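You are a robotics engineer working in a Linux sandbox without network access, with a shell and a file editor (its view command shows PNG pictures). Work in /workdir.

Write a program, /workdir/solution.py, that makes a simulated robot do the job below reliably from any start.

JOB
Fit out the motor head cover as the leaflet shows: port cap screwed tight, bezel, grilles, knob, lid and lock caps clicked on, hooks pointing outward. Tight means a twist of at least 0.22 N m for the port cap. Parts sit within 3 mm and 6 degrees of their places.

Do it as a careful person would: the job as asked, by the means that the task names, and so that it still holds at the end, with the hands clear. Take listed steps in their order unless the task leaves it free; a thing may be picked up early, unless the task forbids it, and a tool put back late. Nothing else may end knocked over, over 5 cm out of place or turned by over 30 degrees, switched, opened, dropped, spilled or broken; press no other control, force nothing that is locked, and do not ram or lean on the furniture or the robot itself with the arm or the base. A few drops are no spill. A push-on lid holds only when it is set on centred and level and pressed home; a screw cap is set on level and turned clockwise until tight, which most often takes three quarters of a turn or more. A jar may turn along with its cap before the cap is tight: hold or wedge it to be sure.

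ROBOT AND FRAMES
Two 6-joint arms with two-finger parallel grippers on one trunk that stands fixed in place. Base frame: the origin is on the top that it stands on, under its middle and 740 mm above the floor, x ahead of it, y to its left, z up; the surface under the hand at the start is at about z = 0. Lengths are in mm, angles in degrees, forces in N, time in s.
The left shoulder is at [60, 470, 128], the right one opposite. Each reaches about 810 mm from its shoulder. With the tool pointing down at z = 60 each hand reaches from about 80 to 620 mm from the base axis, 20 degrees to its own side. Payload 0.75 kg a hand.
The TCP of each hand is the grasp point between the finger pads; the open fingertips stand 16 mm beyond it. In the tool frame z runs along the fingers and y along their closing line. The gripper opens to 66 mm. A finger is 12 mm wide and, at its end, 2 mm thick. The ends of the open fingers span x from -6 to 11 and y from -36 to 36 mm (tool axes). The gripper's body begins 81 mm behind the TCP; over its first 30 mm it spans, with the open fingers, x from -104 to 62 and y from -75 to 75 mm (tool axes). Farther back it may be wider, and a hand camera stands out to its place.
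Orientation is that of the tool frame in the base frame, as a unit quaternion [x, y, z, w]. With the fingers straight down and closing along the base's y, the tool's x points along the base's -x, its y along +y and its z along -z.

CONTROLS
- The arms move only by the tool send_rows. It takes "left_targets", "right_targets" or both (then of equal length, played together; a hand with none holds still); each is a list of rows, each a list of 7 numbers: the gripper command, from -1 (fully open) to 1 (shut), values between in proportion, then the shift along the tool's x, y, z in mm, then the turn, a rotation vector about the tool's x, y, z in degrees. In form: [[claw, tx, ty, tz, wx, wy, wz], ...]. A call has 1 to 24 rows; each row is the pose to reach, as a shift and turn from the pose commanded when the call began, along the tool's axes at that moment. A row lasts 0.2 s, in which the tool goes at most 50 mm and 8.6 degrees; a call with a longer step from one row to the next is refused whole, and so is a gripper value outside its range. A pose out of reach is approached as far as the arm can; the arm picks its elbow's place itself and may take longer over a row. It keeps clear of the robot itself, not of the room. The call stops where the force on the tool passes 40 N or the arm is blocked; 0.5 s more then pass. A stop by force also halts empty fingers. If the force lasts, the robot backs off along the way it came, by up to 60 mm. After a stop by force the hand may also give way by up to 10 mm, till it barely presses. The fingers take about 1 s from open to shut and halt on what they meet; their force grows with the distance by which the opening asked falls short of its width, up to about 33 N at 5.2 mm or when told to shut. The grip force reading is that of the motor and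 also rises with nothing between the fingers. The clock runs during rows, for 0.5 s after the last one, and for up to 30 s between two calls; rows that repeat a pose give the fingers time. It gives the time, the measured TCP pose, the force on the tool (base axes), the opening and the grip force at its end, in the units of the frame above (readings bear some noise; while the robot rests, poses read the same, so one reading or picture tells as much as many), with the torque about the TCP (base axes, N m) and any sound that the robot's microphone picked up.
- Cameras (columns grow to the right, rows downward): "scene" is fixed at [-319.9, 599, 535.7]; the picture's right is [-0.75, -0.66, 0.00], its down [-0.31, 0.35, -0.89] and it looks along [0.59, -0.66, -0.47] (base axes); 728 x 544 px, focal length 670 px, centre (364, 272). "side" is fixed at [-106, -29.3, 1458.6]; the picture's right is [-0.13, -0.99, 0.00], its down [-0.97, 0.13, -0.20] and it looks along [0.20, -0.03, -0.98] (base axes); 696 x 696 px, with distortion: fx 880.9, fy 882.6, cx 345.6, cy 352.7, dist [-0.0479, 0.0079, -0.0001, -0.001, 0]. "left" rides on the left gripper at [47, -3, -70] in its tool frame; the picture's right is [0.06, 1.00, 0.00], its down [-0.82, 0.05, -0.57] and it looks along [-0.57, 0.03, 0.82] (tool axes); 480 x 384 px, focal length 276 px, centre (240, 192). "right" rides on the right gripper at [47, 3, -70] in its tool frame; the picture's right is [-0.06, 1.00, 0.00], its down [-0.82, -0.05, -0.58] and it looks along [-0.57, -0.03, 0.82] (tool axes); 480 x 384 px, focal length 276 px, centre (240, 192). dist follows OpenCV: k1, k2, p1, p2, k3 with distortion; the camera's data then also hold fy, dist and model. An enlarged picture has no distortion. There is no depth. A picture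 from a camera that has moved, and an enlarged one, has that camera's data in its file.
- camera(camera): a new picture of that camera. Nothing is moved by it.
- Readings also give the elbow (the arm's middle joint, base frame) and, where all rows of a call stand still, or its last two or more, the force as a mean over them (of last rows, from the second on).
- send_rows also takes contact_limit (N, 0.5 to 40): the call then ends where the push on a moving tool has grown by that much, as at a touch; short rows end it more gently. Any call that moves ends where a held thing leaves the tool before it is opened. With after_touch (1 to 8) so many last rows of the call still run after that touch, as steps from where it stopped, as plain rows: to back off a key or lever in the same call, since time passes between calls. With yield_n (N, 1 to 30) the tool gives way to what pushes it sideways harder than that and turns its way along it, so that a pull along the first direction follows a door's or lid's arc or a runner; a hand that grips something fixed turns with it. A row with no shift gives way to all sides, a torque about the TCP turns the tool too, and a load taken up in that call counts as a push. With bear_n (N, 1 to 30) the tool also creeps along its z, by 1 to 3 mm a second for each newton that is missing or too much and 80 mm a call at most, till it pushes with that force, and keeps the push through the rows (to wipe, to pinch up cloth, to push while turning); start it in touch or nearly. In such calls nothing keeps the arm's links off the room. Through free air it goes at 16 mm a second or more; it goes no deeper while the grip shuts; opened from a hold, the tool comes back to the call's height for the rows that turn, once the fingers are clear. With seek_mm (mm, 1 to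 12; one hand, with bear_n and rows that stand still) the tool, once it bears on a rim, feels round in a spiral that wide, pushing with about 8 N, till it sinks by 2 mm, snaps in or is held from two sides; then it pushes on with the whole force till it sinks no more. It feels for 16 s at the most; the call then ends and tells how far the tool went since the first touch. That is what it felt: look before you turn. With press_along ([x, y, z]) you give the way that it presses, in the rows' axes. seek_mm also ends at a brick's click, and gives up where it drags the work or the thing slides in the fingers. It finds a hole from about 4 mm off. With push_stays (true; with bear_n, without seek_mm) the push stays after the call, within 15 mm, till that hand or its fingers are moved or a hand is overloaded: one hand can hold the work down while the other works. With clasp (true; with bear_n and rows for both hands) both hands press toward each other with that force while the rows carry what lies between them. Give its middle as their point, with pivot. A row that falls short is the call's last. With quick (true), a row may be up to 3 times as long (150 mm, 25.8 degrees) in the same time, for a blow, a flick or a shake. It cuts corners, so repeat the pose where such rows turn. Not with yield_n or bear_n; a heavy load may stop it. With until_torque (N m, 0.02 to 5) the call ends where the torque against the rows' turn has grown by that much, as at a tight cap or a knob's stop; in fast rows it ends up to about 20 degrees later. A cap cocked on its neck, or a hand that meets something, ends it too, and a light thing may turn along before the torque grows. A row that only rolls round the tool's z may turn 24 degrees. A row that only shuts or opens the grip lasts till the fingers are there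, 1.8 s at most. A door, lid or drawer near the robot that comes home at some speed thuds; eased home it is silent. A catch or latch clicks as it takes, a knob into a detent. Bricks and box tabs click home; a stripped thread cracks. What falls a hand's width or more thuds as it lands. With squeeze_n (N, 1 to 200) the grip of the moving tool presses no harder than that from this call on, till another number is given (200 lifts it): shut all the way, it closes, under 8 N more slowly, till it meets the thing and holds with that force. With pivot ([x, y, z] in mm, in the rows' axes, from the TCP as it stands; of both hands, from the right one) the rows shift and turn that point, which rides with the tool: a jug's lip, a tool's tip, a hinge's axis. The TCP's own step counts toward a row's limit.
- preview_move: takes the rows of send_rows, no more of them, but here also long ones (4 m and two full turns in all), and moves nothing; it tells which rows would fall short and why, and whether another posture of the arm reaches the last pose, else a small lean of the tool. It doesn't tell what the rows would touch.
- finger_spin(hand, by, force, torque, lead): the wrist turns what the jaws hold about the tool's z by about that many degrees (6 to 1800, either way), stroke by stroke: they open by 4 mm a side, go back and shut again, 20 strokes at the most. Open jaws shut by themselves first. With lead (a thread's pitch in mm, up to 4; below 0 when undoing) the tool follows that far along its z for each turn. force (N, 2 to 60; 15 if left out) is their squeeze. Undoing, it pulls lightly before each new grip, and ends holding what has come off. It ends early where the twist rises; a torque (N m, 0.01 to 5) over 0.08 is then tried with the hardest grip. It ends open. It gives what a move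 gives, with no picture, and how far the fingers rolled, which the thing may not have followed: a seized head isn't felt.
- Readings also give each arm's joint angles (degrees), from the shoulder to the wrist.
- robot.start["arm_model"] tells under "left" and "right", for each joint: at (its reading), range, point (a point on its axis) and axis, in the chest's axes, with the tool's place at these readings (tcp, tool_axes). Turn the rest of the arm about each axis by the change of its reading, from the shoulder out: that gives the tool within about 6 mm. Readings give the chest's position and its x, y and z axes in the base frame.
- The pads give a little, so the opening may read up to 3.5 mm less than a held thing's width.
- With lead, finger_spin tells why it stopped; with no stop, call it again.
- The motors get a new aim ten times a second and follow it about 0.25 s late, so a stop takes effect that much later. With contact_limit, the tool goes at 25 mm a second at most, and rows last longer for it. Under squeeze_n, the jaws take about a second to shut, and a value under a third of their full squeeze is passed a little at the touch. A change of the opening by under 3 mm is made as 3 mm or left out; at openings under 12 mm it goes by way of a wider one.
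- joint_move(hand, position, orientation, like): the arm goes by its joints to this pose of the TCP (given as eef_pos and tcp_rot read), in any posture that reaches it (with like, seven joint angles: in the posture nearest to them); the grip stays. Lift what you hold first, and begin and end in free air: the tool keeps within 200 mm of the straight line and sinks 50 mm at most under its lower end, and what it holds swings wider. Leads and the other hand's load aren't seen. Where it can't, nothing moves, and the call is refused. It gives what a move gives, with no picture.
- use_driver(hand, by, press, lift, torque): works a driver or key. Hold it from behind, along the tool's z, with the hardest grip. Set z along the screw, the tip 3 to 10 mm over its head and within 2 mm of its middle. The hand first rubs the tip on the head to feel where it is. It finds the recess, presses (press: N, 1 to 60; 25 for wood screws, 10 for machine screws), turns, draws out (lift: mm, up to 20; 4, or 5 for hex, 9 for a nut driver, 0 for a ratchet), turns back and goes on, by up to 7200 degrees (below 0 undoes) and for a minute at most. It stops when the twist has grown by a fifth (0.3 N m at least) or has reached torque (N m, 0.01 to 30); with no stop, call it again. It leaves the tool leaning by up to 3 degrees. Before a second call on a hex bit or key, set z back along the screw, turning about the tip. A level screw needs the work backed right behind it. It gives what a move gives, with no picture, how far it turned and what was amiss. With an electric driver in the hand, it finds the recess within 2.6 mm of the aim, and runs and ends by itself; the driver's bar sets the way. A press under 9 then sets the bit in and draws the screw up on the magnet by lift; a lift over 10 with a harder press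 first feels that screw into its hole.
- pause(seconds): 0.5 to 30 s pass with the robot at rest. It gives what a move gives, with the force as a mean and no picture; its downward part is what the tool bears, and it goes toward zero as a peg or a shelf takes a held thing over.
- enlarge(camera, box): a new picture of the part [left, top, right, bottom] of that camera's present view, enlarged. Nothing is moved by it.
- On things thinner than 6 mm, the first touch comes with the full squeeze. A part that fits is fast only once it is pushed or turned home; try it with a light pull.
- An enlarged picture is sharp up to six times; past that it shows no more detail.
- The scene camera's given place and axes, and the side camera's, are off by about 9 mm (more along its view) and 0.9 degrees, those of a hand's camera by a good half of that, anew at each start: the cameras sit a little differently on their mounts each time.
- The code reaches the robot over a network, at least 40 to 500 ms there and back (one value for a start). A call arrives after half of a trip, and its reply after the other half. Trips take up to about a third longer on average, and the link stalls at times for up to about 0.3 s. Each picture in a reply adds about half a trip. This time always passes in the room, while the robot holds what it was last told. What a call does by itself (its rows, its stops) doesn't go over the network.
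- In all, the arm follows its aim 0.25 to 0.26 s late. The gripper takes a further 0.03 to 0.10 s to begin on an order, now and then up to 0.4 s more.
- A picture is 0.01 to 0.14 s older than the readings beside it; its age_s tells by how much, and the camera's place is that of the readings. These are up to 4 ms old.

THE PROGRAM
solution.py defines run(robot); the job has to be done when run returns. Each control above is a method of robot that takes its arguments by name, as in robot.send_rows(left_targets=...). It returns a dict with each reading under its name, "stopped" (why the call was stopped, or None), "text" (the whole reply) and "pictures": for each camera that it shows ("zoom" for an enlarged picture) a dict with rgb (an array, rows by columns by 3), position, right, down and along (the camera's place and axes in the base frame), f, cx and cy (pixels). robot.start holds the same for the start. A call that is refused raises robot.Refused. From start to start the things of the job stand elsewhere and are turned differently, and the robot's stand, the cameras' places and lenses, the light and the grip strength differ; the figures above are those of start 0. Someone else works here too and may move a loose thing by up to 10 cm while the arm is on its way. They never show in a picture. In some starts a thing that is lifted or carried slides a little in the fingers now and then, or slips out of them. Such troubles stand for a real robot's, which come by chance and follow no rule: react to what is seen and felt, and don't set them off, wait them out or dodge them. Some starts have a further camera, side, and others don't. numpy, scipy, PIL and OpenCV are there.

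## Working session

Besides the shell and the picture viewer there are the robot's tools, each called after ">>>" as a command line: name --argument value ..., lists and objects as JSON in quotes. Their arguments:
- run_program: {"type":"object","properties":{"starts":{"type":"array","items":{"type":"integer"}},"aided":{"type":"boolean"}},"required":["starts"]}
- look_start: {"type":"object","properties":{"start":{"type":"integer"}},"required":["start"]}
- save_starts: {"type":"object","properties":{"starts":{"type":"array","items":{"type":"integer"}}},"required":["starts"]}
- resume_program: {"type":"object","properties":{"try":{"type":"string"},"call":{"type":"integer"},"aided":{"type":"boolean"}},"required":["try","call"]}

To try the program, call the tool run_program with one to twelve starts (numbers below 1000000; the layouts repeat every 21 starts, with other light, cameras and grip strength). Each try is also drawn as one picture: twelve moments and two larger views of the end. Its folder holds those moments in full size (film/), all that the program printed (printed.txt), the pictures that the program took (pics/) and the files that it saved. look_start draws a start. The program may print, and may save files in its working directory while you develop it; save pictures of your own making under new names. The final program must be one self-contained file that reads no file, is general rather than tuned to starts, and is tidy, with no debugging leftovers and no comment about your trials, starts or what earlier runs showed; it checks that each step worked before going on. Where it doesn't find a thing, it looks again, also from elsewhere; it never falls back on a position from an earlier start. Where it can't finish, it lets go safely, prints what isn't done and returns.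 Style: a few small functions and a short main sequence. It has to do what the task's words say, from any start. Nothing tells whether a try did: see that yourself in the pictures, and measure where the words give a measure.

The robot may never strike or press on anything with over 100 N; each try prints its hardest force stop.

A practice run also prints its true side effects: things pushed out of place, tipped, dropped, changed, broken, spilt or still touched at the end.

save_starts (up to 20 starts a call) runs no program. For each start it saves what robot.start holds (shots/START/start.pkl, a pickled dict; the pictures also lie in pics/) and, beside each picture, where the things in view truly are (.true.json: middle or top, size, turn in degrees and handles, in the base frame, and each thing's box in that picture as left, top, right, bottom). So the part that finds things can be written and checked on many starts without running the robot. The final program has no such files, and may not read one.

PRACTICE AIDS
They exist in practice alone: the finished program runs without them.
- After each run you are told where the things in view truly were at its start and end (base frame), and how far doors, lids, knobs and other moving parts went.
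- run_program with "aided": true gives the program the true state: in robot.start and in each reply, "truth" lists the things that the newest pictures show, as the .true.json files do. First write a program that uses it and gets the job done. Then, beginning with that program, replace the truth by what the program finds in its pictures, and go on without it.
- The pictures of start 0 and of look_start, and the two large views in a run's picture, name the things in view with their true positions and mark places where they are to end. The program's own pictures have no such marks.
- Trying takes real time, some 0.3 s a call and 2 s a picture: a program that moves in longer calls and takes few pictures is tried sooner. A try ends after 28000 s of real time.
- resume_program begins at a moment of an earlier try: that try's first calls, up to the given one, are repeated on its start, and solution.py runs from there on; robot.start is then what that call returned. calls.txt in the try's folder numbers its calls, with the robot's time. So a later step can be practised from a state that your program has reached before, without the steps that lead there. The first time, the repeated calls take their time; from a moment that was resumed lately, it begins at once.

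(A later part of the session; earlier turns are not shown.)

```bash
cd /workdir && cat src/g_find.py src/h_plan.py
```

```text
# ---------------------------------------------------------------- finding the things

def find_leaflet(pictures):
    """The pose of the leaflet's stand, from the dark drawings of the cover on it."""
    drawings = [(163, 42), (82, 42), (-19, 52), (-142, 47), (163, 219), (-79, 219), (-160, 219)]
    drawings += [(u, 131) for u in (163, 82, 0, -81, -161)]
    dark = [(u + du, v + dv) for u, v in drawings for du, dv in ((-26, 0), (26, 0), (0, -22), (0, 22))]
    light = [(u + du, v - 30) for u, v in drawings for du in (-33, 33)] + [(u, v) for u in (-208, 208) for v in (42, 131)]
    marks = apply(turn('y', 28), [(0, u, v) for u, v in dark + light])
    signs = np.r_[-np.ones(len(dark)), np.ones(len(light))]
    best, steps = np.array([250., 0., 0.]), np.array([10., 10., 3.])
    for counts in (10, 22, 10), (3, 3, 3):
        guesses = best + steps * (np.indices(2 * np.array(counts) + 1).reshape(3, -1).T - counts)
        points = np.array([apply(shift(x, y) @ turn('z', yaw), marks) for x, y, yaw in guesses])
        votes = 0
        for picture in pictures:
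            shade = np.tanh(((picture.rgb / picture.white).min(2) - .65) / .1) * ~picture.silhouette([picture.fingers], 2)
            shade = np.pad(cv2.GaussianBlur(shade, (0, 0), 2)[1:-1, 1:-1], 1).astype('f4')
            votes = votes + sample(shade, picture.project(apply(inv(picture.pose), points))) @ signs
        best, steps = guesses[np.argmax(votes)], steps / 3
    return shift(*best[:2]) @ turn('z', best[2])


def blockers_in(picture, world, but=None):
    back = inv(picture.pose)
    return [picture.fingers] + [(shape, back @ pose, 0.) for shape, pose in world.bodies(but)]


def on_level(picture, pixels, height):
    """Where the rays through pixels meet a level plane."""
    rays = np.c_[(pixels - picture.centre) / picture.f, np.ones(len(pixels))] @ picture.pose[:3, :3].T
    return picture.pose[:3, 3] + rays * ((height - picture.pose[2, 3]) / np.minimum(rays[:, 2:], -1e-3))


def patches(picture, paint, blockers):
    """The pixels of each patch of this colour, or of edges for PLAIN, that belongs to nothing known."""
    free = ~picture.silhouette(blockers, 3)
    busy = free & (picture.paint == paint) & ((paint != PLAIN) | (norm(picture.grain, axis=2) > .45))
    busy = cv2.morphologyEx(busy.astype('u1'), cv2.MORPH_CLOSE, np.ones((5, 5)))
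    for contour in cv2.findContours(busy, cv2.RETR_EXTERNAL, cv2.CHAIN_APPROX_SIMPLE)[0]:
        hull = cv2.convexHull(contour)
        if cv2.contourArea(hull) > 40:
            pixels = np.argwhere(free & cv2.dilate(cv2.fillConvexPoly(0 * busy, hull, 1), np.ones((11, 11))))[:, ::-1]
            tiles = (pixels // 120) @ [1, 9] * (len(pixels) > 12000 and paint in (PLAIN, DARK))
            yield from (pixels[tiles == tile] for tile in np.unique(tiles))


def likeness(picture, kind, pose):
    """How well the colours agree with a part at this pose in the camera's frame, from 0 to 1."""
    mask = picture.silhouette([(kind.shape, pose)]) & ~picture.silhouette([picture.fingers])
    return min(1., (picture.paint[mask] == kind.paint).sum() / (kind.share * mask.sum() + 1))


def slide(picture, kind, pixels):
    """For each turn of a standing part, the score and pose with its middle at the best of the pixels."""
    middle = [0, 0, kind.height / 2]
    spot = on_level(picture, pixels.mean(0)[None], middle[2])[0]
    scale = picture.f / apply(inv(picture.pose), spot)[2]
    painted = (picture.paint[pixels[:, 1], pixels[:, 0]] == kind.paint).sum() / scale ** 2
    if norm(spot - picture.pose[:3, 3]) > 460 or painted < .7 * kind.share * kind.width * kind.radius:
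        return
    blur = max(1., kind.radius * scale / 14)
    grain = cv2.GaussianBlur(picture.grain, (0, 0), blur) * max(1, blur / 1.5)
    pixels = pixels[((pixels - pixels[0]) % round(1.4 * blur) == 0).all(1)]
    for yaw in np.arange(0, kind.period or 1, 15 if kind.radius < 50 else 10):
        pose = inv(picture.pose) @ shift(*spot[:2]) @ turn('z', yaw)
        points, along, _ = kind.shape.outline(inv(pose)[:3, 3], kind.radius * scale / 6 / picture.f)
        across = np.cross(apply(pose, points), along @ pose[:3, :3].T)
        angles = 2 * np.arctan2(across[:, 1], across[:, 0])
        template = picture.project(apply(pose, points)) - picture.project(apply(pose, middle))
        scores = np.tensordot(sample(grain, pixels[:, None] + template), np.c_[np.cos(angles), np.sin(angles)]) / len(angles)
        place = on_level(picture, pixels[[scores.argmax()]], middle[2])[0]
        yield scores.max(), shift(*place[:2]) @ turn('z', yaw)


def measure(picture, world, thing, slack=4., turned=3.):
    """Fits a thing near where it is thought to be; the fit's pose is in the world and its score includes the colours."""
    level = inv(thing.pose) @ shift(*thing.pose[:3, 3])
    found = fit(picture, thing.kind.shape, inv(picture.pose) @ thing.pose,
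                doubt([slack, slack, .7, .2, .2, turned * (thing.kind.period > 0)], level), blockers_in(picture, world, thing))
    found.score *= likeness(picture, thing.kind, found.pose)
    found.pose = picture.pose @ found.pose
    return found


def view_of(picture, world, thing):
    """How good a picture's view of a thing is: the share of it that shows, less for a far one."""
    pose = inv(picture.pose) @ thing.pose
    shown = in_view(picture, apply(pose, thing.kind.shape.corners), blockers_in(picture, world, thing)).mean()
    return shown * min(1., 330 / norm(pose[:3, 3]))


def find(world, kind, pictures):
    """The likeliest part of a kind, besides those known, that the pictures show, and its score."""
    guesses, best = [], (0., None)
    for picture in pictures:
        for pixels in patches(picture, kind.paint, blockers_in(picture, world)):
            for score, pose in sorted(slide(picture, kind, pixels), key=lambda guess: -guess[0])[:3]:
                guesses.append((score * likeness(picture, kind, inv(picture.pose) @ pose), pose, picture))
    tried = []
    for _, pose, picture in sorted(guesses, key=lambda guess: -guess[0]):
        if len(tried) == 6:
            break
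        if any(alike(kind, pose, other, 12, 20) for other in tried) or world.clearance(apply(pose, [[0, 0, 8]])) < .3 * kind.width:
            continue
        tried.append(pose)
        thing = Thing(kind, measure(picture, world, Thing(kind, pose), 2, 6).pose)
        views = np.array([view_of(other, world, thing) for other in pictures])
        chosen = [k for k in np.argsort(-views)[:3] if views[k] > .6]
        score = sum(views[k] * measure(pictures[k], world, thing).score for k in chosen) / (views[chosen].sum() + .1)
        if score > best[0]:
            best = score, thing
    return best


def alike(kind, pose, other, distance, angle):
    """Whether two poses of a part are the same within these bounds."""
    gap = inv(pose) @ other
    return norm(gap[:3, 3]) < distance and max(tilt_of(gap), abs(wrap(yaw_of(gap), kind.period or 1e-3))) < angle


def park(arm, world):
    arm.follow(route(arm, world, polar(arm, 5, 270, 200, -25), arm.opening, margin=25))


def look_round(arm):
    """Pictures of all of the bench on the arm's side."""
    pictures = []
    for bearing, radius in ((68, 350), (92, 310), (100, 170), (60, 170), (20, 170), (-15, 180), (-3, 370), (22, 380), (45, 380)):
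        arm.follow(arm.swing(arm.tool, polar(arm, bearing, radius, 220, -15)))
        pictures.append(arm.look())
    arm.follow(arm.swing(arm.tool, pointing([40, 130 * arm.side, 230], -35 * arm.side, 5)))
    return pictures + [arm.look()]


def survey(arms, world):
    pictures = []
    for arm in arms:
        arm.reset(arm.joints(shift(z=20) @ arm.tool))
        calibrate_mount(arm)
    for arm in arms:
        calibrate(arm, world)
        arm.follow(route(arm, world, polar(arm, 66, 350, 220, -15), 66, margin=25))
        pictures += look_round(arm)
        park(arm, world)
    world.fixtures['leaflet'] = LEAFLET, find_leaflet(pictures[9::10])
    for kind in (BEZEL, HANDLE, SEAL, RED_SWITCH, FILTER, FILTER, LOCK, LOCK, GREEN_SWITCH, HOOK, HOOK, LENS, LID,
                 CONTROLLER, GRILLE, GRILLE, KNOB, CAP, OUTLET):
        score, thing = find(world, kind, pictures)
        if score > .24:
            world.things.append(thing)


# ---------------------------------------------------------------- choosing grasps

@dataclass(eq=False)
class Seat:
    kind: Kind
    pose: np.ndarray
    depth: float        # how far above its seat the part first meets what guides it
    catch: float        # how far above its seat it may be when it has to be pressed or turned


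def seat(kind, x, y, z, depth, catch=0., yaw=0):
    return Seat(kind, shift(x, y, DECK + z) @ turn('z', yaw), depth, catch)


SEATS = [seat(SEAL, 100, 0, 0, 20.3, 16), seat(CAP, 100, 0, 9, 11.3, 5),
         seat(FILTER, 52, 62, 0, 10.4), seat(FILTER, 52, -62, 0, 10.4),
         seat(GRILLE, 52, 62, 0, 20, 4), seat(GRILLE, 52, -62, 0, 20, 4),
         seat(RED_SWITCH, ROW, 63, 0, 9.4), seat(GREEN_SWITCH, ROW, 35, 0, 9.4),
         seat(LENS, ROW, 11, 0, 9.4), seat(CONTROLLER, ROW, -17, 0, 9.4), seat(OUTLET, ROW, -55, 0, 9.4),
         seat(BEZEL, ROW, 0, 0, 22, 3), seat(KNOB, ROW, -17, 22, 10, 4), seat(LID, ROW, -55, 21, 9, 3),
         seat(HANDLE, 0, 0, 0, 19.5), seat(LOCK, 0, 80, 8, 11.5, 4), seat(LOCK, 0, -80, 8, 11.5, 4),
         seat(HOOK, 0, 117, 0, 16.4, yaw=180), seat(HOOK, 0, -117, 0, 16.4)]


@dataclass(eq=False)
class Plan:
    cost: float
    arm: Arm
    grasp: np.ndarray   # the tool's pose in the part's frame
    opening: float
    goal: np.ndarray


def awkwardness(arm, tool):
    """What speaks against working at a pose: infinite where it, or the way up from it, is out of reach."""
    if not (arm.reaches(tool) and arm.reaches(shift(z=35) @ tool)):
        return np.inf
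    q, balls = arm.joints(tool), hand_balls(66)[:12]
    from_shoulder = (norm(apply(inv(arm.model.base) @ tool, balls[:, :3])[:, :2], axis=1) - balls[:, 3]).min()
    return abs(q[3]) / 10 + abs(q[5]) / 15 + (max(0., 45 - q[2]) + max(0., 30 - q[4])) / 2 + 2 * max(0., 105 - from_shoulder)


def holds(arm, world, thing, pose, lean, spares):
    """The cost, turn and opening of each way to hold a part at a pose with the tool leaning so much."""
    kind, found = thing.kind, []
    for yaw in (-90, 90) if not kind.round else range(0, 360, 15):
        tool = pose @ kind.grasp(yaw, lean)
        cost = awkwardness(arm, tool)
        if cost < np.inf:
            found.append((cost, yaw, tool))
    best = []
    for cost, yaw, tool in sorted(found, key=lambda way: way[0]):
        if best and kind.round and cost > min(best)[0]:
            break
        for spare in spares:
            opening = min(66, kind.span + spare)
            room = min(world.hand_clearance(shift(z=z) @ tool, opening, thing) for z in (0, 25))
            if room > 0:
                best.append((cost + max(0., 6 - room) ** 2 + (spares[0] - spare) / 2, yaw, opening))
            if room > 6:
                break
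    return sorted(best)


def plan(arms, world, thing, start, goal):
    """The best way to take a part from one pose to another with one grasp."""
    kind, best = thing.kind, Plan(np.inf, None, None, 0, None)
    for lean, arm in itertools.product((0, 5, 10, -10, 15, 20, -20, 25, 30, 35, 40), arms):
        base = lean ** 2 / 40
        ends = base < best.cost and holds(arm, world, thing, goal, lean, [8])
        for (first, yaw, opening), (last, end, _) in itertools.product(ends and holds(arm, world, thing, start, lean, [22, 15, 9]) or [], ends or []):
            if base + first + last < best.cost and (kind.period < 360 or yaw == end):
                best = Plan(base + first + last, arm, kind.grasp(yaw, lean), opening, goal @ turn('z', end - yaw))
    return best
```

```bash
cd /workdir && cat src/i_hold.py dev/x6.py dev/hooks.py dev/lib.py dev/show.py dev/sm.py dev/blk.py dev/ed.py dev/build.py dev/t22.py
```

```text
# ---------------------------------------------------------------- taking and setting down

STEADY, SLIPPED = [.15, .15, .15, .15, .15, .15], [3, .5, 3, 1, 6, 1]


def close_up(arm, thing):
    """A picture enlarged round a thing."""
    pixels = arm.view.project(apply(inv(arm.model.camera(arm.q)) @ thing.pose, thing.kind.shape.corners))
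    half = arm.view.size / 2 * max(.4, ((np.ptp(pixels, axis=0) + 60) / arm.view.size).max())
    if half[0] > .42 * arm.view.size[0]:
        return arm.look()
    middle = ((pixels.min(0) + pixels.max(0)) / 2).clip(half, arm.view.size - half)
    return arm.look([*(middle - half), *(middle + half)])


def refit(picture, world, thing, frame, *slacks):
    """Fits a thing with ever wider slacks about a frame of its own; a wider one counts only where it fits better."""
    best, blockers = Fit(thing.pose), blockers_in(picture, world, thing)
    for slack in slacks:
        found = fit(picture, thing.kind.shape, inv(picture.pose) @ thing.pose, doubt(slack, frame), blockers, 80)
        found.score *= likeness(picture, thing.kind, found.pose)
        found.pose = picture.pose @ found.pose
        note(f'   [{picture.n}] refit {found.score:.2f}', to_vector(inv(thing.pose @ frame) @ found.pose @ frame))
        if found.score > best.score + .04:
            best = found
    return best


class Hold:
    """A part between the fingers."""

    def __init__(self, arm, world, thing):
        self.arm, self.world, self.thing, self.grasp = arm, world, thing, inv(thing.pose) @ arm.tool

    @property
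    def pose(self):
        return self.arm.tool @ inv(self.grasp)

    def check(self, *slacks):
        """Looks how the part sits in the fingers."""
        self.thing.pose = self.pose
        picture = close_up(self.arm, self.thing)
        self.thing.pose = self.pose
        pinch = shift(*apply(self.grasp, TIP - [0, 0, 4])) @ turn('z', yaw_of(self.grasp @ DOWN))
        found = refit(picture, self.world, self.thing, pinch, *slacks)
        if found.score < .2 or abs(self.arm.opening + 1 - self.thing.kind.span) > 3:
            raise Trouble(f'the {self.thing.kind.name} does not sit in the fingers')
        self.thing.pose, self.grasp = found.pose, inv(found.pose) @ self.arm.tool

    def carry(self, pose):
        self.arm.follow(route(self.arm, self.world, pose @ self.grasp, self.arm.opening, self.thing, self.grasp))

    def stir(self, pose, radius):
        """Rubs the part once round a small circle about a pose, so that it can drop into its guide."""
        angles = np.arange(10) * np.pi / 4 + np.arctan2(*(self.pose - pose)[1::-1, 3])
        twist = 20 * radius / max(self.thing.kind.radius, 25)
        self.arm.rub([shift(radius * np.cos(a), radius * np.sin(a)) @ pose @ turn('z', twist * np.sin(1.5 * a)) @ self.grasp
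                      for a in angles], 2.5, self.pose[:3, 3])

    def lower(self, goal, depth, enough):
        """Lets the part down from above its guide, stirring it where it is held up; tells whether it got low enough."""
        arm, radius = self.arm, 0.
        arm.settle(shift(z=depth + 12) @ goal @ self.grasp)
        for above in (10, 8, 6, 4, 2, 0, -2):
            arm.ease(shift(z=depth + above) @ goal @ self.grasp, .6 * (above > 2))
            note('    ease', above, to_vector(inv(goal) @ self.pose) - [0, 0, depth + above, 0, 0, 0]) if above < 5 else 0
        for _ in range(30):
            before = self.pose[:3, 3] - goal[:3, 3]
            if before[2] < enough or radius > 3:
                break
            if radius:
                self.stir(shift(z=before[2]) @ goal, radius)
            else:
                arm.ease(shift(*before * [.5, .5, 1] - [0, 0, 3]) @ goal @ self.grasp)
            note('    stir', radius, to_vector(inv(goal) @ self.pose))
            radius = 0. if self.pose[2, 3] - goal[2, 3] < before[2] - 1 else radius + .6
        return self.pose[2, 3] - goal[2, 3] < enough

    def release(self):
        kind = self.thing.kind
        self.arm.push(0, self.pose[:3, 3])
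        self.thing.pose = self.pose
        self.arm.grip(kind.span + 8)
        rise(self.arm, kind.height - kind.grip + 25, 6)


def rise(arm, height, step=12.):
    arm.follow(arm.line(arm.tool, shift(z=height) @ arm.tool, step))


def press(arm, point, forces):
    """Presses ever harder, till something clicks."""
    for force in forces:
        if not arm.clicked:
            arm.push(force, point)
            note('    press', force, apply(arm.tool, TIP) - point, arm.reply[arm.hand + '_ft_force'])


def track(arm, world, thing, slack):
    """Brings the pose of a thing on the bench up to date."""
    found = measure(arm.look() if slack > 2 else close_up(arm, thing), world, thing, slack, 1.5 * slack)
    note(f'   [{arm.robot.n}] track {found.score:.2f}', to_vector(inv(thing.pose) @ found.pose), 'z %.1f' % found.pose[2, 3])
    if found.score < .25:
        raise Lost(f'the {thing.kind.name} is not where it was')
    thing.pose = shift(*found.pose[:3, 3]) @ turn('z', yaw_of(found.pose))


class Lost(Trouble):
    """A thing has to be looked for."""


def take(world, thing, way):
    arm, clear = way.arm, thing.kind.height - thing.kind.grip + 8
    arm.set_opening(66)
    arm.follow(route(arm, world, shift(z=clear + 30) @ thing.pose @ way.grasp, 66))
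    track(arm, world, thing, 5)
    arm.set_opening(way.opening)
    arm.follow(arm.line(arm.tool, shift(z=clear) @ thing.pose @ way.grasp))
    arm.settle(shift(z=clear) @ thing.pose @ way.grasp)
    track(arm, world, thing, 1.5)
    tool = thing.pose @ way.grasp
    arm.follow(arm.line(shift(z=clear) @ tool, shift(z=4) @ tool, 4))
    for above in (2, 0):
        arm.ease(shift(z=above) @ tool, .7)
    note('    down', apply(arm.tool, TIP) - apply(tool, TIP))
    arm.push(0, thing.pose[:3, 3])
    arm.grip(0)
    hold = Hold(arm, world, thing)
    hold.check([.5, 1.5, .3, .3, .3, 2])
    rise(arm, 15, 8)
    return hold


def insert(hold, seat, goal):
    """Sets a held part into its guide, as deep as it goes without force."""
    hold.carry(shift(z=max(seat.depth + 14, 0)) @ goal)
    for _ in range(4):
        hold.check(STEADY, SLIPPED)
        if hold.lower(goal, seat.depth, seat.catch + 1.5):
            return
        hold.arm.follow(hold.arm.line(hold.arm.tool, shift(z=seat.depth + 12) @ goal @ hold.grasp, 5))
    raise Trouble(f'the {seat.kind.name} does not go in')

def screw_test(hold,goal):
    arm=hold.arm; k=CAP; total=0; top=DATA['top']
    for stroke in range(14):
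        z=hold.pose[2,3]-goal[2,3]; at=lambda a,z:shift(z=z)@goal@turn('z',a)@hold.grasp
        ok=lambda a:arm.reaches(at(a,z)) and hold.world.hand_clearance(at(a,z),54,hold.thing)>2
        hi=0
        while hi<90 and ok(hi+10): hi+=10
        lo=0
        while lo>-90 and ok(lo-10): lo-=10
        if stroke:
            arm.push(0,goal[:3,3]); arm.grip(54); arm.follow([arm.joints(at(a,z)) for a in range(lo,hi+1,5)]); arm.settle(at(hi,z),.6); arm.ease(at(hi,z)); arm.grip(0)
        a=hi if stroke else 0; step=10
        while a>lo:
            arm.rub([at(b,z) for b in np.linspace(a,a-step,4)[1:]],4,hold.pose[:3,3]); a-=step; total+=step; z=hold.pose[2,3]-goal[2,3]
            m=arm.reply[arm.hand+'_moment']; print('    turn',total,to_vector(inv(goal@turn('z',a))@hold.pose),m,arm.reply[arm.hand+'_ft_force'],'%.2f'%(arm.aim-arm.q)[5])
            if abs(m[2])>.25: step=3
            if abs(m[2])>top or total>1300: return
def do(arms,world,st):
    goal=shift(z=st.depth*(st.kind is SEAL))@st.pose
    P,thing=min(((plan(arms,world,th,th.pose,goal),th) for th in world.things if th.kind is st.kind and not th.fitted),key=lambda x:x[0].cost)
    arm,k=P.arm,st.kind; print('==',k.name,arm.hand,'lean %.0f'%(180-tilt_of(P.grasp)),P.opening,'t',arm.reply['t'],int(time.time()-T0))
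    goal=P.goal.copy(); goal[2,3]=st.pose[2,3]
    if DATA.get('arm') not in(None,arm): park(DATA['arm'],world)
    DATA['arm']=arm; DATA['tag']='pick '+k.name; DATA['thing']=thing
    hold=take(world,thing,P); DATA['tag']='hand '+k.name; arm.clicked=False
    insert(hold,st,goal)
    if k is CAP: press(arm,goal[:3,3],(6,)); screw_test(hold,goal)
    elif k is not SEAL: press(arm,goal[:3,3],(8,13,18,24,30) if st.catch else (5,))
    hold.release(); thing.pose,thing.fitted=goal,True
    DATA['tag']='seat '+k.name; arm.grip(66); p=close_up(arm,thing)
    refit(p,world,thing,np.eye(4),[.5,.5,1,.5,.5,5 if k.round else 1],[2,2,6,5,5,4])
    print('   SEAT',k.name,arm.clicked,[(t['foot_top_z'],t['tilt']) for t in arm.robot.last.get('truth') or [] if NAME[k.name] in t['name']])
NAME={k.name:k.name.split()[0] for k in KINDS}; NAME['port cap']='port'; NAME['outlet']='tool outlet'
def run(robot):
    robot=Spy(robot); DATA['world']=world=World(); arms=[Arm(robot,h) for h in('left','right')]; DATA['top']=(.55,.9)[int(abs(robot.start['left_eef_pos'][0])*10)%2]
    DATA['tag']='survey'; survey(arms,world); print('found',len(world.things))
    dump('models',{a.hand:a.model.__dict__ for a in arms})
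    for st in SEATS:
      for attempt in range(2):
        try: do(arms,world,st); break
        except Lost as e:
            print('LOST',e); a=DATA['arm']; world.things.remove(DATA['thing']); a.set_opening(66); rise(a,130,30); sc,th=find(world,st.kind,[a.look()]); print('   refound',sc)
            if th: world.things.append(th); print('   moved by',to_vector(inv(DATA['thing'].pose)@th.pose))
        except Exception:
            print('ERR',traceback.format_exc()[-400:]); a=DATA['arm']
            try: a.look(); a.grip(66); a.reset(a.joints(shift(z=60)@a.tool)); a.look()
            except Exception: print(traceback.format_exc()[-200:]); return
            break
    park(DATA['arm'],world); print(time.time()-T0)
import pickle,time,traceback,builtins
np.set_printoptions(precision=2,suppress=True,linewidth=220)
LOG=open('log.txt','w'); T0=time.time(); DATA={}
def print(*a): builtins.print(*a,file=LOG,flush=True)
def dump(name,x): pickle.dump(x,open(name+'.pkl','wb'))
class Spy:
    def __init__(s,robot): s.r=robot; s.n=0; s.start=robot.start; s.Refused=robot.Refused; s.truth={}; s.note(robot.start)
    def note(s,r):
        s.last=r
    def __getattr__(s,name):
        def call(**k):
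            if time.time()-T0>DATA.get('limit',3600): print('WATCHDOG'); raise SystemExit
            r=getattr(s.r,name)(**k); s.n+=1; s.note(r)
            extra={k:v for k,v in r.items() if not k.startswith(('left','right','chest')) and k not in('t','text','pictures','truth','taken','stops so far') and v}
            if extra and name!='preview_move': print(f'  [{s.n}] {name}',extra)
            if name=='send_rows' and 'out of reach' in r['text']: print(f'  [{s.n}] SHORT',[l for l in r['text'].split(chr(10)) if 'reach' in l])
            return r
        return call
_look=Arm.look
def look(self,window=None):
    p=_look(self,window); p.n=self.robot.n
    d=dict(next(iter(self.robot.last['pictures'].values()))); d['rgb']=cv2.imencode('.png',d['rgb'])[1]
    dump('p%04d'%p.n,dict(data=d,hand=self.hand,q=p.q,pose=p.pose,opening=p.opening,mount=self.model.mount,truth=self.robot.last.get('truth'),tag=DATA.get('tag'),
        things=[(t.kind.name,t.pose,t.fitted) for t in DATA['world'].things] if 'world' in DATA else []))
    return p
Arm.look=look
_sight=sight_cover
def sight_cover(arm,picture,*a,**k):
    f=_sight(arm,picture,*a,**k); T=picture.pose@inv(arm.model.mount); e=to_vector(shift(*-T[:3,3])@inv(f.pose)@inv(picture.pose)@shift(*T[:3,3]))
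    print(f'  [{picture.n}] cover {f.score:.2f} n={f.count}',e); return f
note=print
from util import *
note=lambda *a:0
exec(source())
np.set_printoptions(precision=2,suppress=True,linewidth=200)
def overlay(pic,items,k=1,text=''):
    im=cv2.resize(np.clip(255*(pic.rgb/255)**.75,0,255).astype(np.uint8),None,fx=k,fy=k,interpolation=cv2.INTER_CUBIC)
    for j,(shape,pose,bl) in enumerate(items):
        pts,_,_=shape.outline(inv(pose)[:3,3],2/k/pic.f); sp=apply(pose,pts)
        for u in (pic.project(sp[in_view(pic,sp,bl)])+.5)*k: im[int(u[1]),int(u[0])]=[(0,255,255),(255,0,255),(255,255,0),(0,255,0)][j%4]
    cv2.putText(im,text,(3,14),0,.5,(255,0,0),2)
    return im
class Fake:
    def __init__(s,n): s.start=load(f'/workdir/shots/{n}/start.pkl')
    def camera(s,camera): return dict(pictures={camera:s.pic})
def truth(n):
    T={}
    for c in('side','scene','left','right'):
        for t in json.load(open(f'/workdir/shots/{n}/pics/000_{c}.true.json'))['things']: T[t['name'],tuple(t['centre'])]=t
    return list(T.values())
def pic(run,n):
    d=load(n if isinstance(n,str) else f'/workdir/runs/{run}/p{n:04d}.pkl'); D=dict(d['data']); D['rgb']=cv2.imdecode(D['rgb'],1); p=Picture(D); p.raw=D['rgb']
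    p.__dict__.update({k:v for k,v in d.items() if k!='data'}); p.fingers=(fingers(p.opening),inv(p.mount),1.); p.n=int(n[-8:-4]) if isinstance(n,str) else n; p.run=run; p.pose=shift(z=1.*(run<'015'))@p.pose; return p
def pics(run,tag=None):
    return [pic(run,f) for f in sorted(glob.glob(f'/workdir/runs/{run}/p0*.pkl')+glob.glob(f'/workdir/runs/{run}/p1*.pkl')) if tag is None or load(f)['tag']==tag]
NAMES={'red rocker switch':RED_SWITCH,'green rocker switch':GREEN_SWITCH,'pilot lens':LENS,'speed controller':CONTROLLER,'tool outlet':OUTLET,'port seal':SEAL,'cover handle':HANDLE,'exhaust filter':FILTER,'cord hook':HOOK,'switch bezel':BEZEL,'speed knob':KNOB,'outlet lid':LID,'port cap':CAP,'exhaust grille':GRILLE}
STARTS11=(0,3,6,7,10,12,13,14,16,18)
def baseframe(l,r):
    d=l[:2,3]-r[:2,3]; return shift(*(l[:2,3]+r[:2,3])/2)@turn('z',np.degrees(np.arctan2(d[1],d[0]))-90)@shift(-60)
def truthpose(t):
    T=shift(*t['centre'][:2],0)@turn('z',t['yaw']+90); return T@shift(0,9.5,0) if 'hook' in t['name'] else T
def scene(R):
    P=pics(R); M=load(f'/workdir/runs/{R}/models.pkl'); w=World()
    for h in('left','right'):
        p=[p for p in P if p.hand==h][2]; lum=p.rgb.mean(2); white=np.median(p.rgb[(lum>=np.percentile(lum,50))&(lum<=np.percentile(lum,85))],0)
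        for p in P:
            if p.hand==h: p.white=white
        b=M[h]['base']; st=shift(*b[:2,3])@turn('z',yaw_of(b)); w.fixtures[h]=ARM_BASE,st; w.fixtures['pole']=POLE,st@shift(-60,470 if h=='right' else -470)
    return P,M,w,baseframe(M['left']['base'],M['right']['base'])
KN={k.name:k for k in KINDS}
def setup(s,R=None):
    R=R or f'011_start{s}'; P,M,w,B=scene(R); w.fixtures['leaflet']=LEAFLET,find_leaflet([p for p in P if p.tag=='leaf'])
    w.things=[Thing(KN[n],T) for n,T in load(f'/workdir/runs/{R}/found.pkl')]; arms=[Arm(Fake(s),h) for h in('left','right')]
    for a in arms: a.model.__dict__.update(M[a.hand])
    return arms,w
from lib import *
# show.py run:n,n,n ...   (overlay of the things as believed before the look with -o)
ims=[]; O='-o' in sys.argv
for a in sys.argv[1:]:
    if a=='-o': continue
    R,ns=a.split(':'); R=R.replace('_','_start')
    for n in ns.split(','):
        p=pic(R,int(n)); ims.append(overlay(p,[(KN[k].shape,inv(p.pose)@T,[p.fingers]) for k,T,_ in p.things if O and (inv(p.pose)@T)[2,3]>40],1,f'{R} {n}'))
sheet(ims,min(4,len(ims)),size=(400,320))
import sys,re,glob
# per step: number of tries / max stir radius / press force at click
for f in sorted(glob.glob(f'/workdir/runs/{sys.argv[1]}*/log.txt')):
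    out=[]
    for b in open(f).read().split('\n== ')[1:]:
        name=b[:3]; n=b.count('ease 4'); r=max([float(x) for x in re.findall(r'stir ([\d.]+)',b)]+[0]); F=re.findall(r'press (\d+)',b)
        out.append(name+':'+(f'{n}x' if n!=1 else '')+f'{r:.1f}'+(f'/{F[-1] if F else 0}N' if 'snap' in b else '')+(' LOST' if 'LOST' in b else '')+(' ERR' if 'ERR' in b else ''))
    print(f.split('/')[3][9:],*out)
import sys,re
# blk.py 015_0 name[:k] [maxlines] [regex]
R=sys.argv[1].replace('_','_start'); name,_,k=sys.argv[2].partition(':')
B=[b for b in open(f'/workdir/runs/{R}/log.txt').read().split('\n== ')[1:] if b.startswith(name)]
L=[re.sub(r'\s+',' ',l)[:170] for l in B[int(k or 0)].split('\n')]
if len(sys.argv)>4: L=[l for l in L if re.search(sys.argv[4],l)]
print('\n'.join(L[:int(sys.argv[3]) if len(sys.argv)>3 else 40]))
def sub(p,*pairs):
    p='/workdir/'+p; s=open(p).read()
    for a,b in pairs:
        assert s.count(a)==1,(p,s.count(a),a)
        s=s.replace(a,b)
    open(p,'w').write(s)
def redef(p,name,text):
    """Replaces a top-level def/class or a method (name with leading spaces)."""
    import re
    p='/workdir/'+p; s=open(p).read(); ind=len(name)-len(name.lstrip())
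    m=list(re.finditer(r'^'+' '*ind+r'(def|class) '+name.strip()+r'\b.*\n(( {%d,}.*)?\n)*'%(ind+1),s,re.M)); assert len(m)==1,(name,len(m)); m=m[0]
    old=m.group(0); tail=old[len(old.rstrip('\n')):]
    open(p,'w').write(s[:m.start()]+(text.strip('\n')+tail if text else '')+s[m.end():])
import sys,glob,re
src=''.join(open(f).read() for f in sorted(glob.glob('/workdir/src/[a-z]_*.py')))
if 'hooks' not in sys.argv: src=re.sub(r'^ *note\(.*\n','',src,flags=re.M)
for f in sys.argv[1:]: src+='\n\n'+open('/workdir/dev/'+f+'.py').read()
compile(src,'solution.py','exec'); open('/workdir/solution.py','w').write(src)
from lib import *
def restore(R,n):
    R=R.replace('_','_start'); M=load(f'/workdir/runs/{R}/models.pkl'); p=pic(R,n); w=World(); arms=[Arm(Fake(int(R[9:])%21),h) for h in('left','right')]
    for a in arms:
        a.model.__dict__.update(M[a.hand]); b=a.model.base; st=shift(*b[:2,3])@turn('z',yaw_of(b)); w.fixtures[a.hand]=ARM_BASE,st; w.fixtures['pole']=POLE,st@shift(*-a.shoulder[:2,3])
    w.things=[Thing(KN[k],T,f) for k,T,f in p.things]; S=pics(R,'survey')
    for q in S: q.white=bench_colour([x for x in S if x.hand==q.hand][2])
    w.fixtures['leaflet']=LEAFLET,find_leaflet([[q for q in S if q.hand==h][-1] for h in('left','right')]); w.pictures=S
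    return arms,w,p
if __name__=='__main__':
  for R,k,tag in('015_5',11,'hand outlet'),('015_3',4,'seat filter'):
    n=pics(R.replace('_','_start'),tag)[-1].n; arms,w,p=restore(R,n); st=SEATS[k]
    for th in w.things:
        if th.kind is st.kind:
            for a in arms: print(R,th.pose[:3,3],a.hand,[(l,len(holds(a,w,th,th.pose,l,[22,15,9])),len(holds(a,w,th,st.pose,l,[8]))) for l in(0,10,20,30,40)])
```

```bash
cd /workdir && python3 dev/sm.py 015 && python3 dev/blk.py 015_0 seal 30 && python3 dev/blk.py 015_0 port 30
```

```text
0 sea:0.6 por:4x3.0 ERR fil:2x3.0 fil:0.6 gri:0.6/18N gri:0.0/13N red:1.2 gre:0.0 len:4x3.0 ERR con:0.6 out:0.6 bez:0.6 kno:0.6 ERR lid:0.0/24N han:1.2 loc:0.6/18N loc:1.2/18N hoo:0.6 hoo:2x3.0
1 sea:0x0.0 LOST ERR por:4x3.0 ERR fil:1.2 fil:0.6 gri:3x3.0/13N gri:0.6/13N red:1.2 gre:0.6 len:4x3.0 ERR con:1.2 out:0.0 bez:2x2.4 kno:1.2/24N ERR lid:1.2/13N han:0.0 loc:0.0/13N loc:4x3.0 ERR hoo:1.8 hoo:1.2
12 sea:4x3.0 ERR por:4x3.0 ERR fil:0.0 fil:2.4 gri:0.6/18N gri:0x0.0 LOST gri:0.0/13N red:0.0 gre:0.6 len:4x3.0 ERR con:0.0 out:1.2 bez:2x3.0 kno:3x3.0/30N lid:1.2/24N han:1.8 loc:0.6/24N loc:0.6/18N hoo:0.6 hoo:1.2
16 sea:0x0.0 ERR por:4x3.0 ERR fil:1.8 fil:0.6 gri:1.2/18N gri:0.6/18N red:0.6 gre:0.0 len:4x3.0 ERR con:2x3.0 out:0.6 bez:0.0/13N kno:2x3.0/18N lid:0.6/13N han:1.8 loc:0.0/13N loc:0.0/18N hoo:1.8 hoo:0.0
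3 sea:2.4 por:3x3.0 ERR fil:2.4 fil:2.4 ERR gri:1.2/18N red:0.6 gre:0.6 len:1.2 con:0.0 out:0.6 bez:1.2/18N kno:0.6/13N lid:0.6/18N han:1.2 loc:3.0 ERR loc:1.8/13N hoo:1.2 hoo:0.6
5 sea:0.0 por:4x3.0 ERR fil:2x3.0 fil:0x0.0 LOST fil:0x0.0 LOST gri:2.4/24N gri:0.6/13N red:0.0 gre:0.6 len:4x3.0 ERR con:0.0 out:2x3.0 ERR kno:1.2/18N lid:0.0/13N han:2x3.0 loc:0.6/13N loc:0.6/13N hoo:0.6 hoo:0.6
seal right lean 0 27.6 t 140.8 110
 [98] track 0.73 [ 0.11 -0.83 0.33 -0.24 0.01 0. ] z -0.5
 [101] track 0.56 [-0.07 0.28 0.17 -0.67 -0.07 0. ] z -0.4
 down [-2.04 0.31 -0.33]
 [107] refit 0.52 [-0.77 -1.72 -0.21 -0.34 -1.22 -2.4 ]
 [110] refit 0.61 [ 0.05 -0. 0.1 -0.07 -0.09 0.04]
 [110] refit 0.62 [-0.03 0. 0.16 -0.02 -0.21 0.25]
 ease 4 [-0.11 -0.39 -0.79 0.08 0.13 -0.02]
 ease 2 [-0.59 0.42 -2.78 0.19 0.16 -0.06]
 ease 0 [-0.39 0.01 -0.69 0.08 0.14 -0.06]
 ease -2 [ 0.07 -0.09 1.46 -0.02 0.01 0.09]
 stir 0.0 [ 0.47 -0.83 18.4 -0.35 -0.13 -0.3 ]
 stir 0.0 [ 0.47 -0.83 18.3 -0.35 -0.13 -0.3 ]
 stir 0.6 [ 0.14 -0.03 17.47 -0.02 0.02 -0.19]
 [126] refit 0.16 [-0.22 0.18 -0.49 -0.46 0.06 -0.72]
 [126] refit 0.37 [ 0.38 -2.19 8.29 5.82 1.15 0.64]
 SEAT seal False [([74.0, 85.0], 2)]
port cap right lean 0 65.13814875952045 t 192.5 144
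 [128] track 0.51 [-0.37 -0.52 0.01 0.02 -0.15 1.54] z 1.8
 [131] track 0.50 [ 0.27 -0.23 -0.95 -0.13 -0.16 0.02] z 0.9
 down [ 0.51 -1.09 -0.14]
 [137] refit 0.56 [-1.22 -0.05 -0.02 0.15 -0.04 -0.09]
 [140] refit 0.67 [-0.04 0.01 0.11 -0.04 0.01 0. ]
 [140] refit 0.67 [-0.05 0.01 0.12 -0.06 0.03 -0.01]
 ease 4 [-0.08 -0.82 3.67 -0.02 0.05 0.02]
 ease 2 [ 0.28 -1.01 2.61 -0.14 -0.17 -0.17]
 ease 0 [ 0.14 -0.88 1. -0.15 -0.18 0.2 ]
 ease -2 [ 0.1 -0.82 1.87 -0.17 -0.34 0.19]
 stir 0.0 [ 0. -0.85 11.17 -0.17 -0.34 0.19]
 stir 0.6 [ 0.45 -0.81 11.04 -0.06 -0.09 -0.31]
 stir 1.2 [ 0.62 -0.71 10.75 0.01 -0.16 -0.93]
 stir 1.7999999999999998 [ 0.99 -0.74 10.56 0.21 0.15 -1.42]
 stir 2.4 [ 1.05 -0.42 10.16 0.14 0.26 -1.67]
 stir 3.0 [ 0.14 -0.18 9.22 0.12 0.09 -1.59]
 [156] refit 0.68 [ 0. -0. 0.08 -0.03 0.26 0.01]
 [156] refit 0.68 [-0.02 -0. 0.11 -0.08 0.37 -0.01]
 ease 4 [-0.04 0.43 1.31 0.1 -0.1 -0.26]
 ease 2 [ 0.58 0.04 2.14 -0.09 -0.24 0.08]
 ease 0 [-0.34 0.28 0.56 0.14 0.21 0.18]
 ease -2 [ 0.78 -0.45 1.33 -0.16 -0.15 0.04]
 stir 0.0 [ 0.76 -0.55 10.54 -0.09 -0.25 0.14]
 stir 0.6 [ 1.56 0.21 10.07 -0.14 0.03 -0.21]
 stir 1.2 [ 0.77 -0.52 9.53 0.12 0.04 0.31]
 stir 1.7999999999999998 [ 0.8 -0.52 9.37 -0.01 -0.14 -0.84]
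 stir 2.4 [ 1.62 -0.94 8.34 0.04 0.19 -1.18]
 stir 0.0 [ 1.85 -0.65 8.47 -0.07 -0.08 0.19]
 stir 0.6 [ 0.87 -0.42 8.8 0.02 -0.01 0.04]
```

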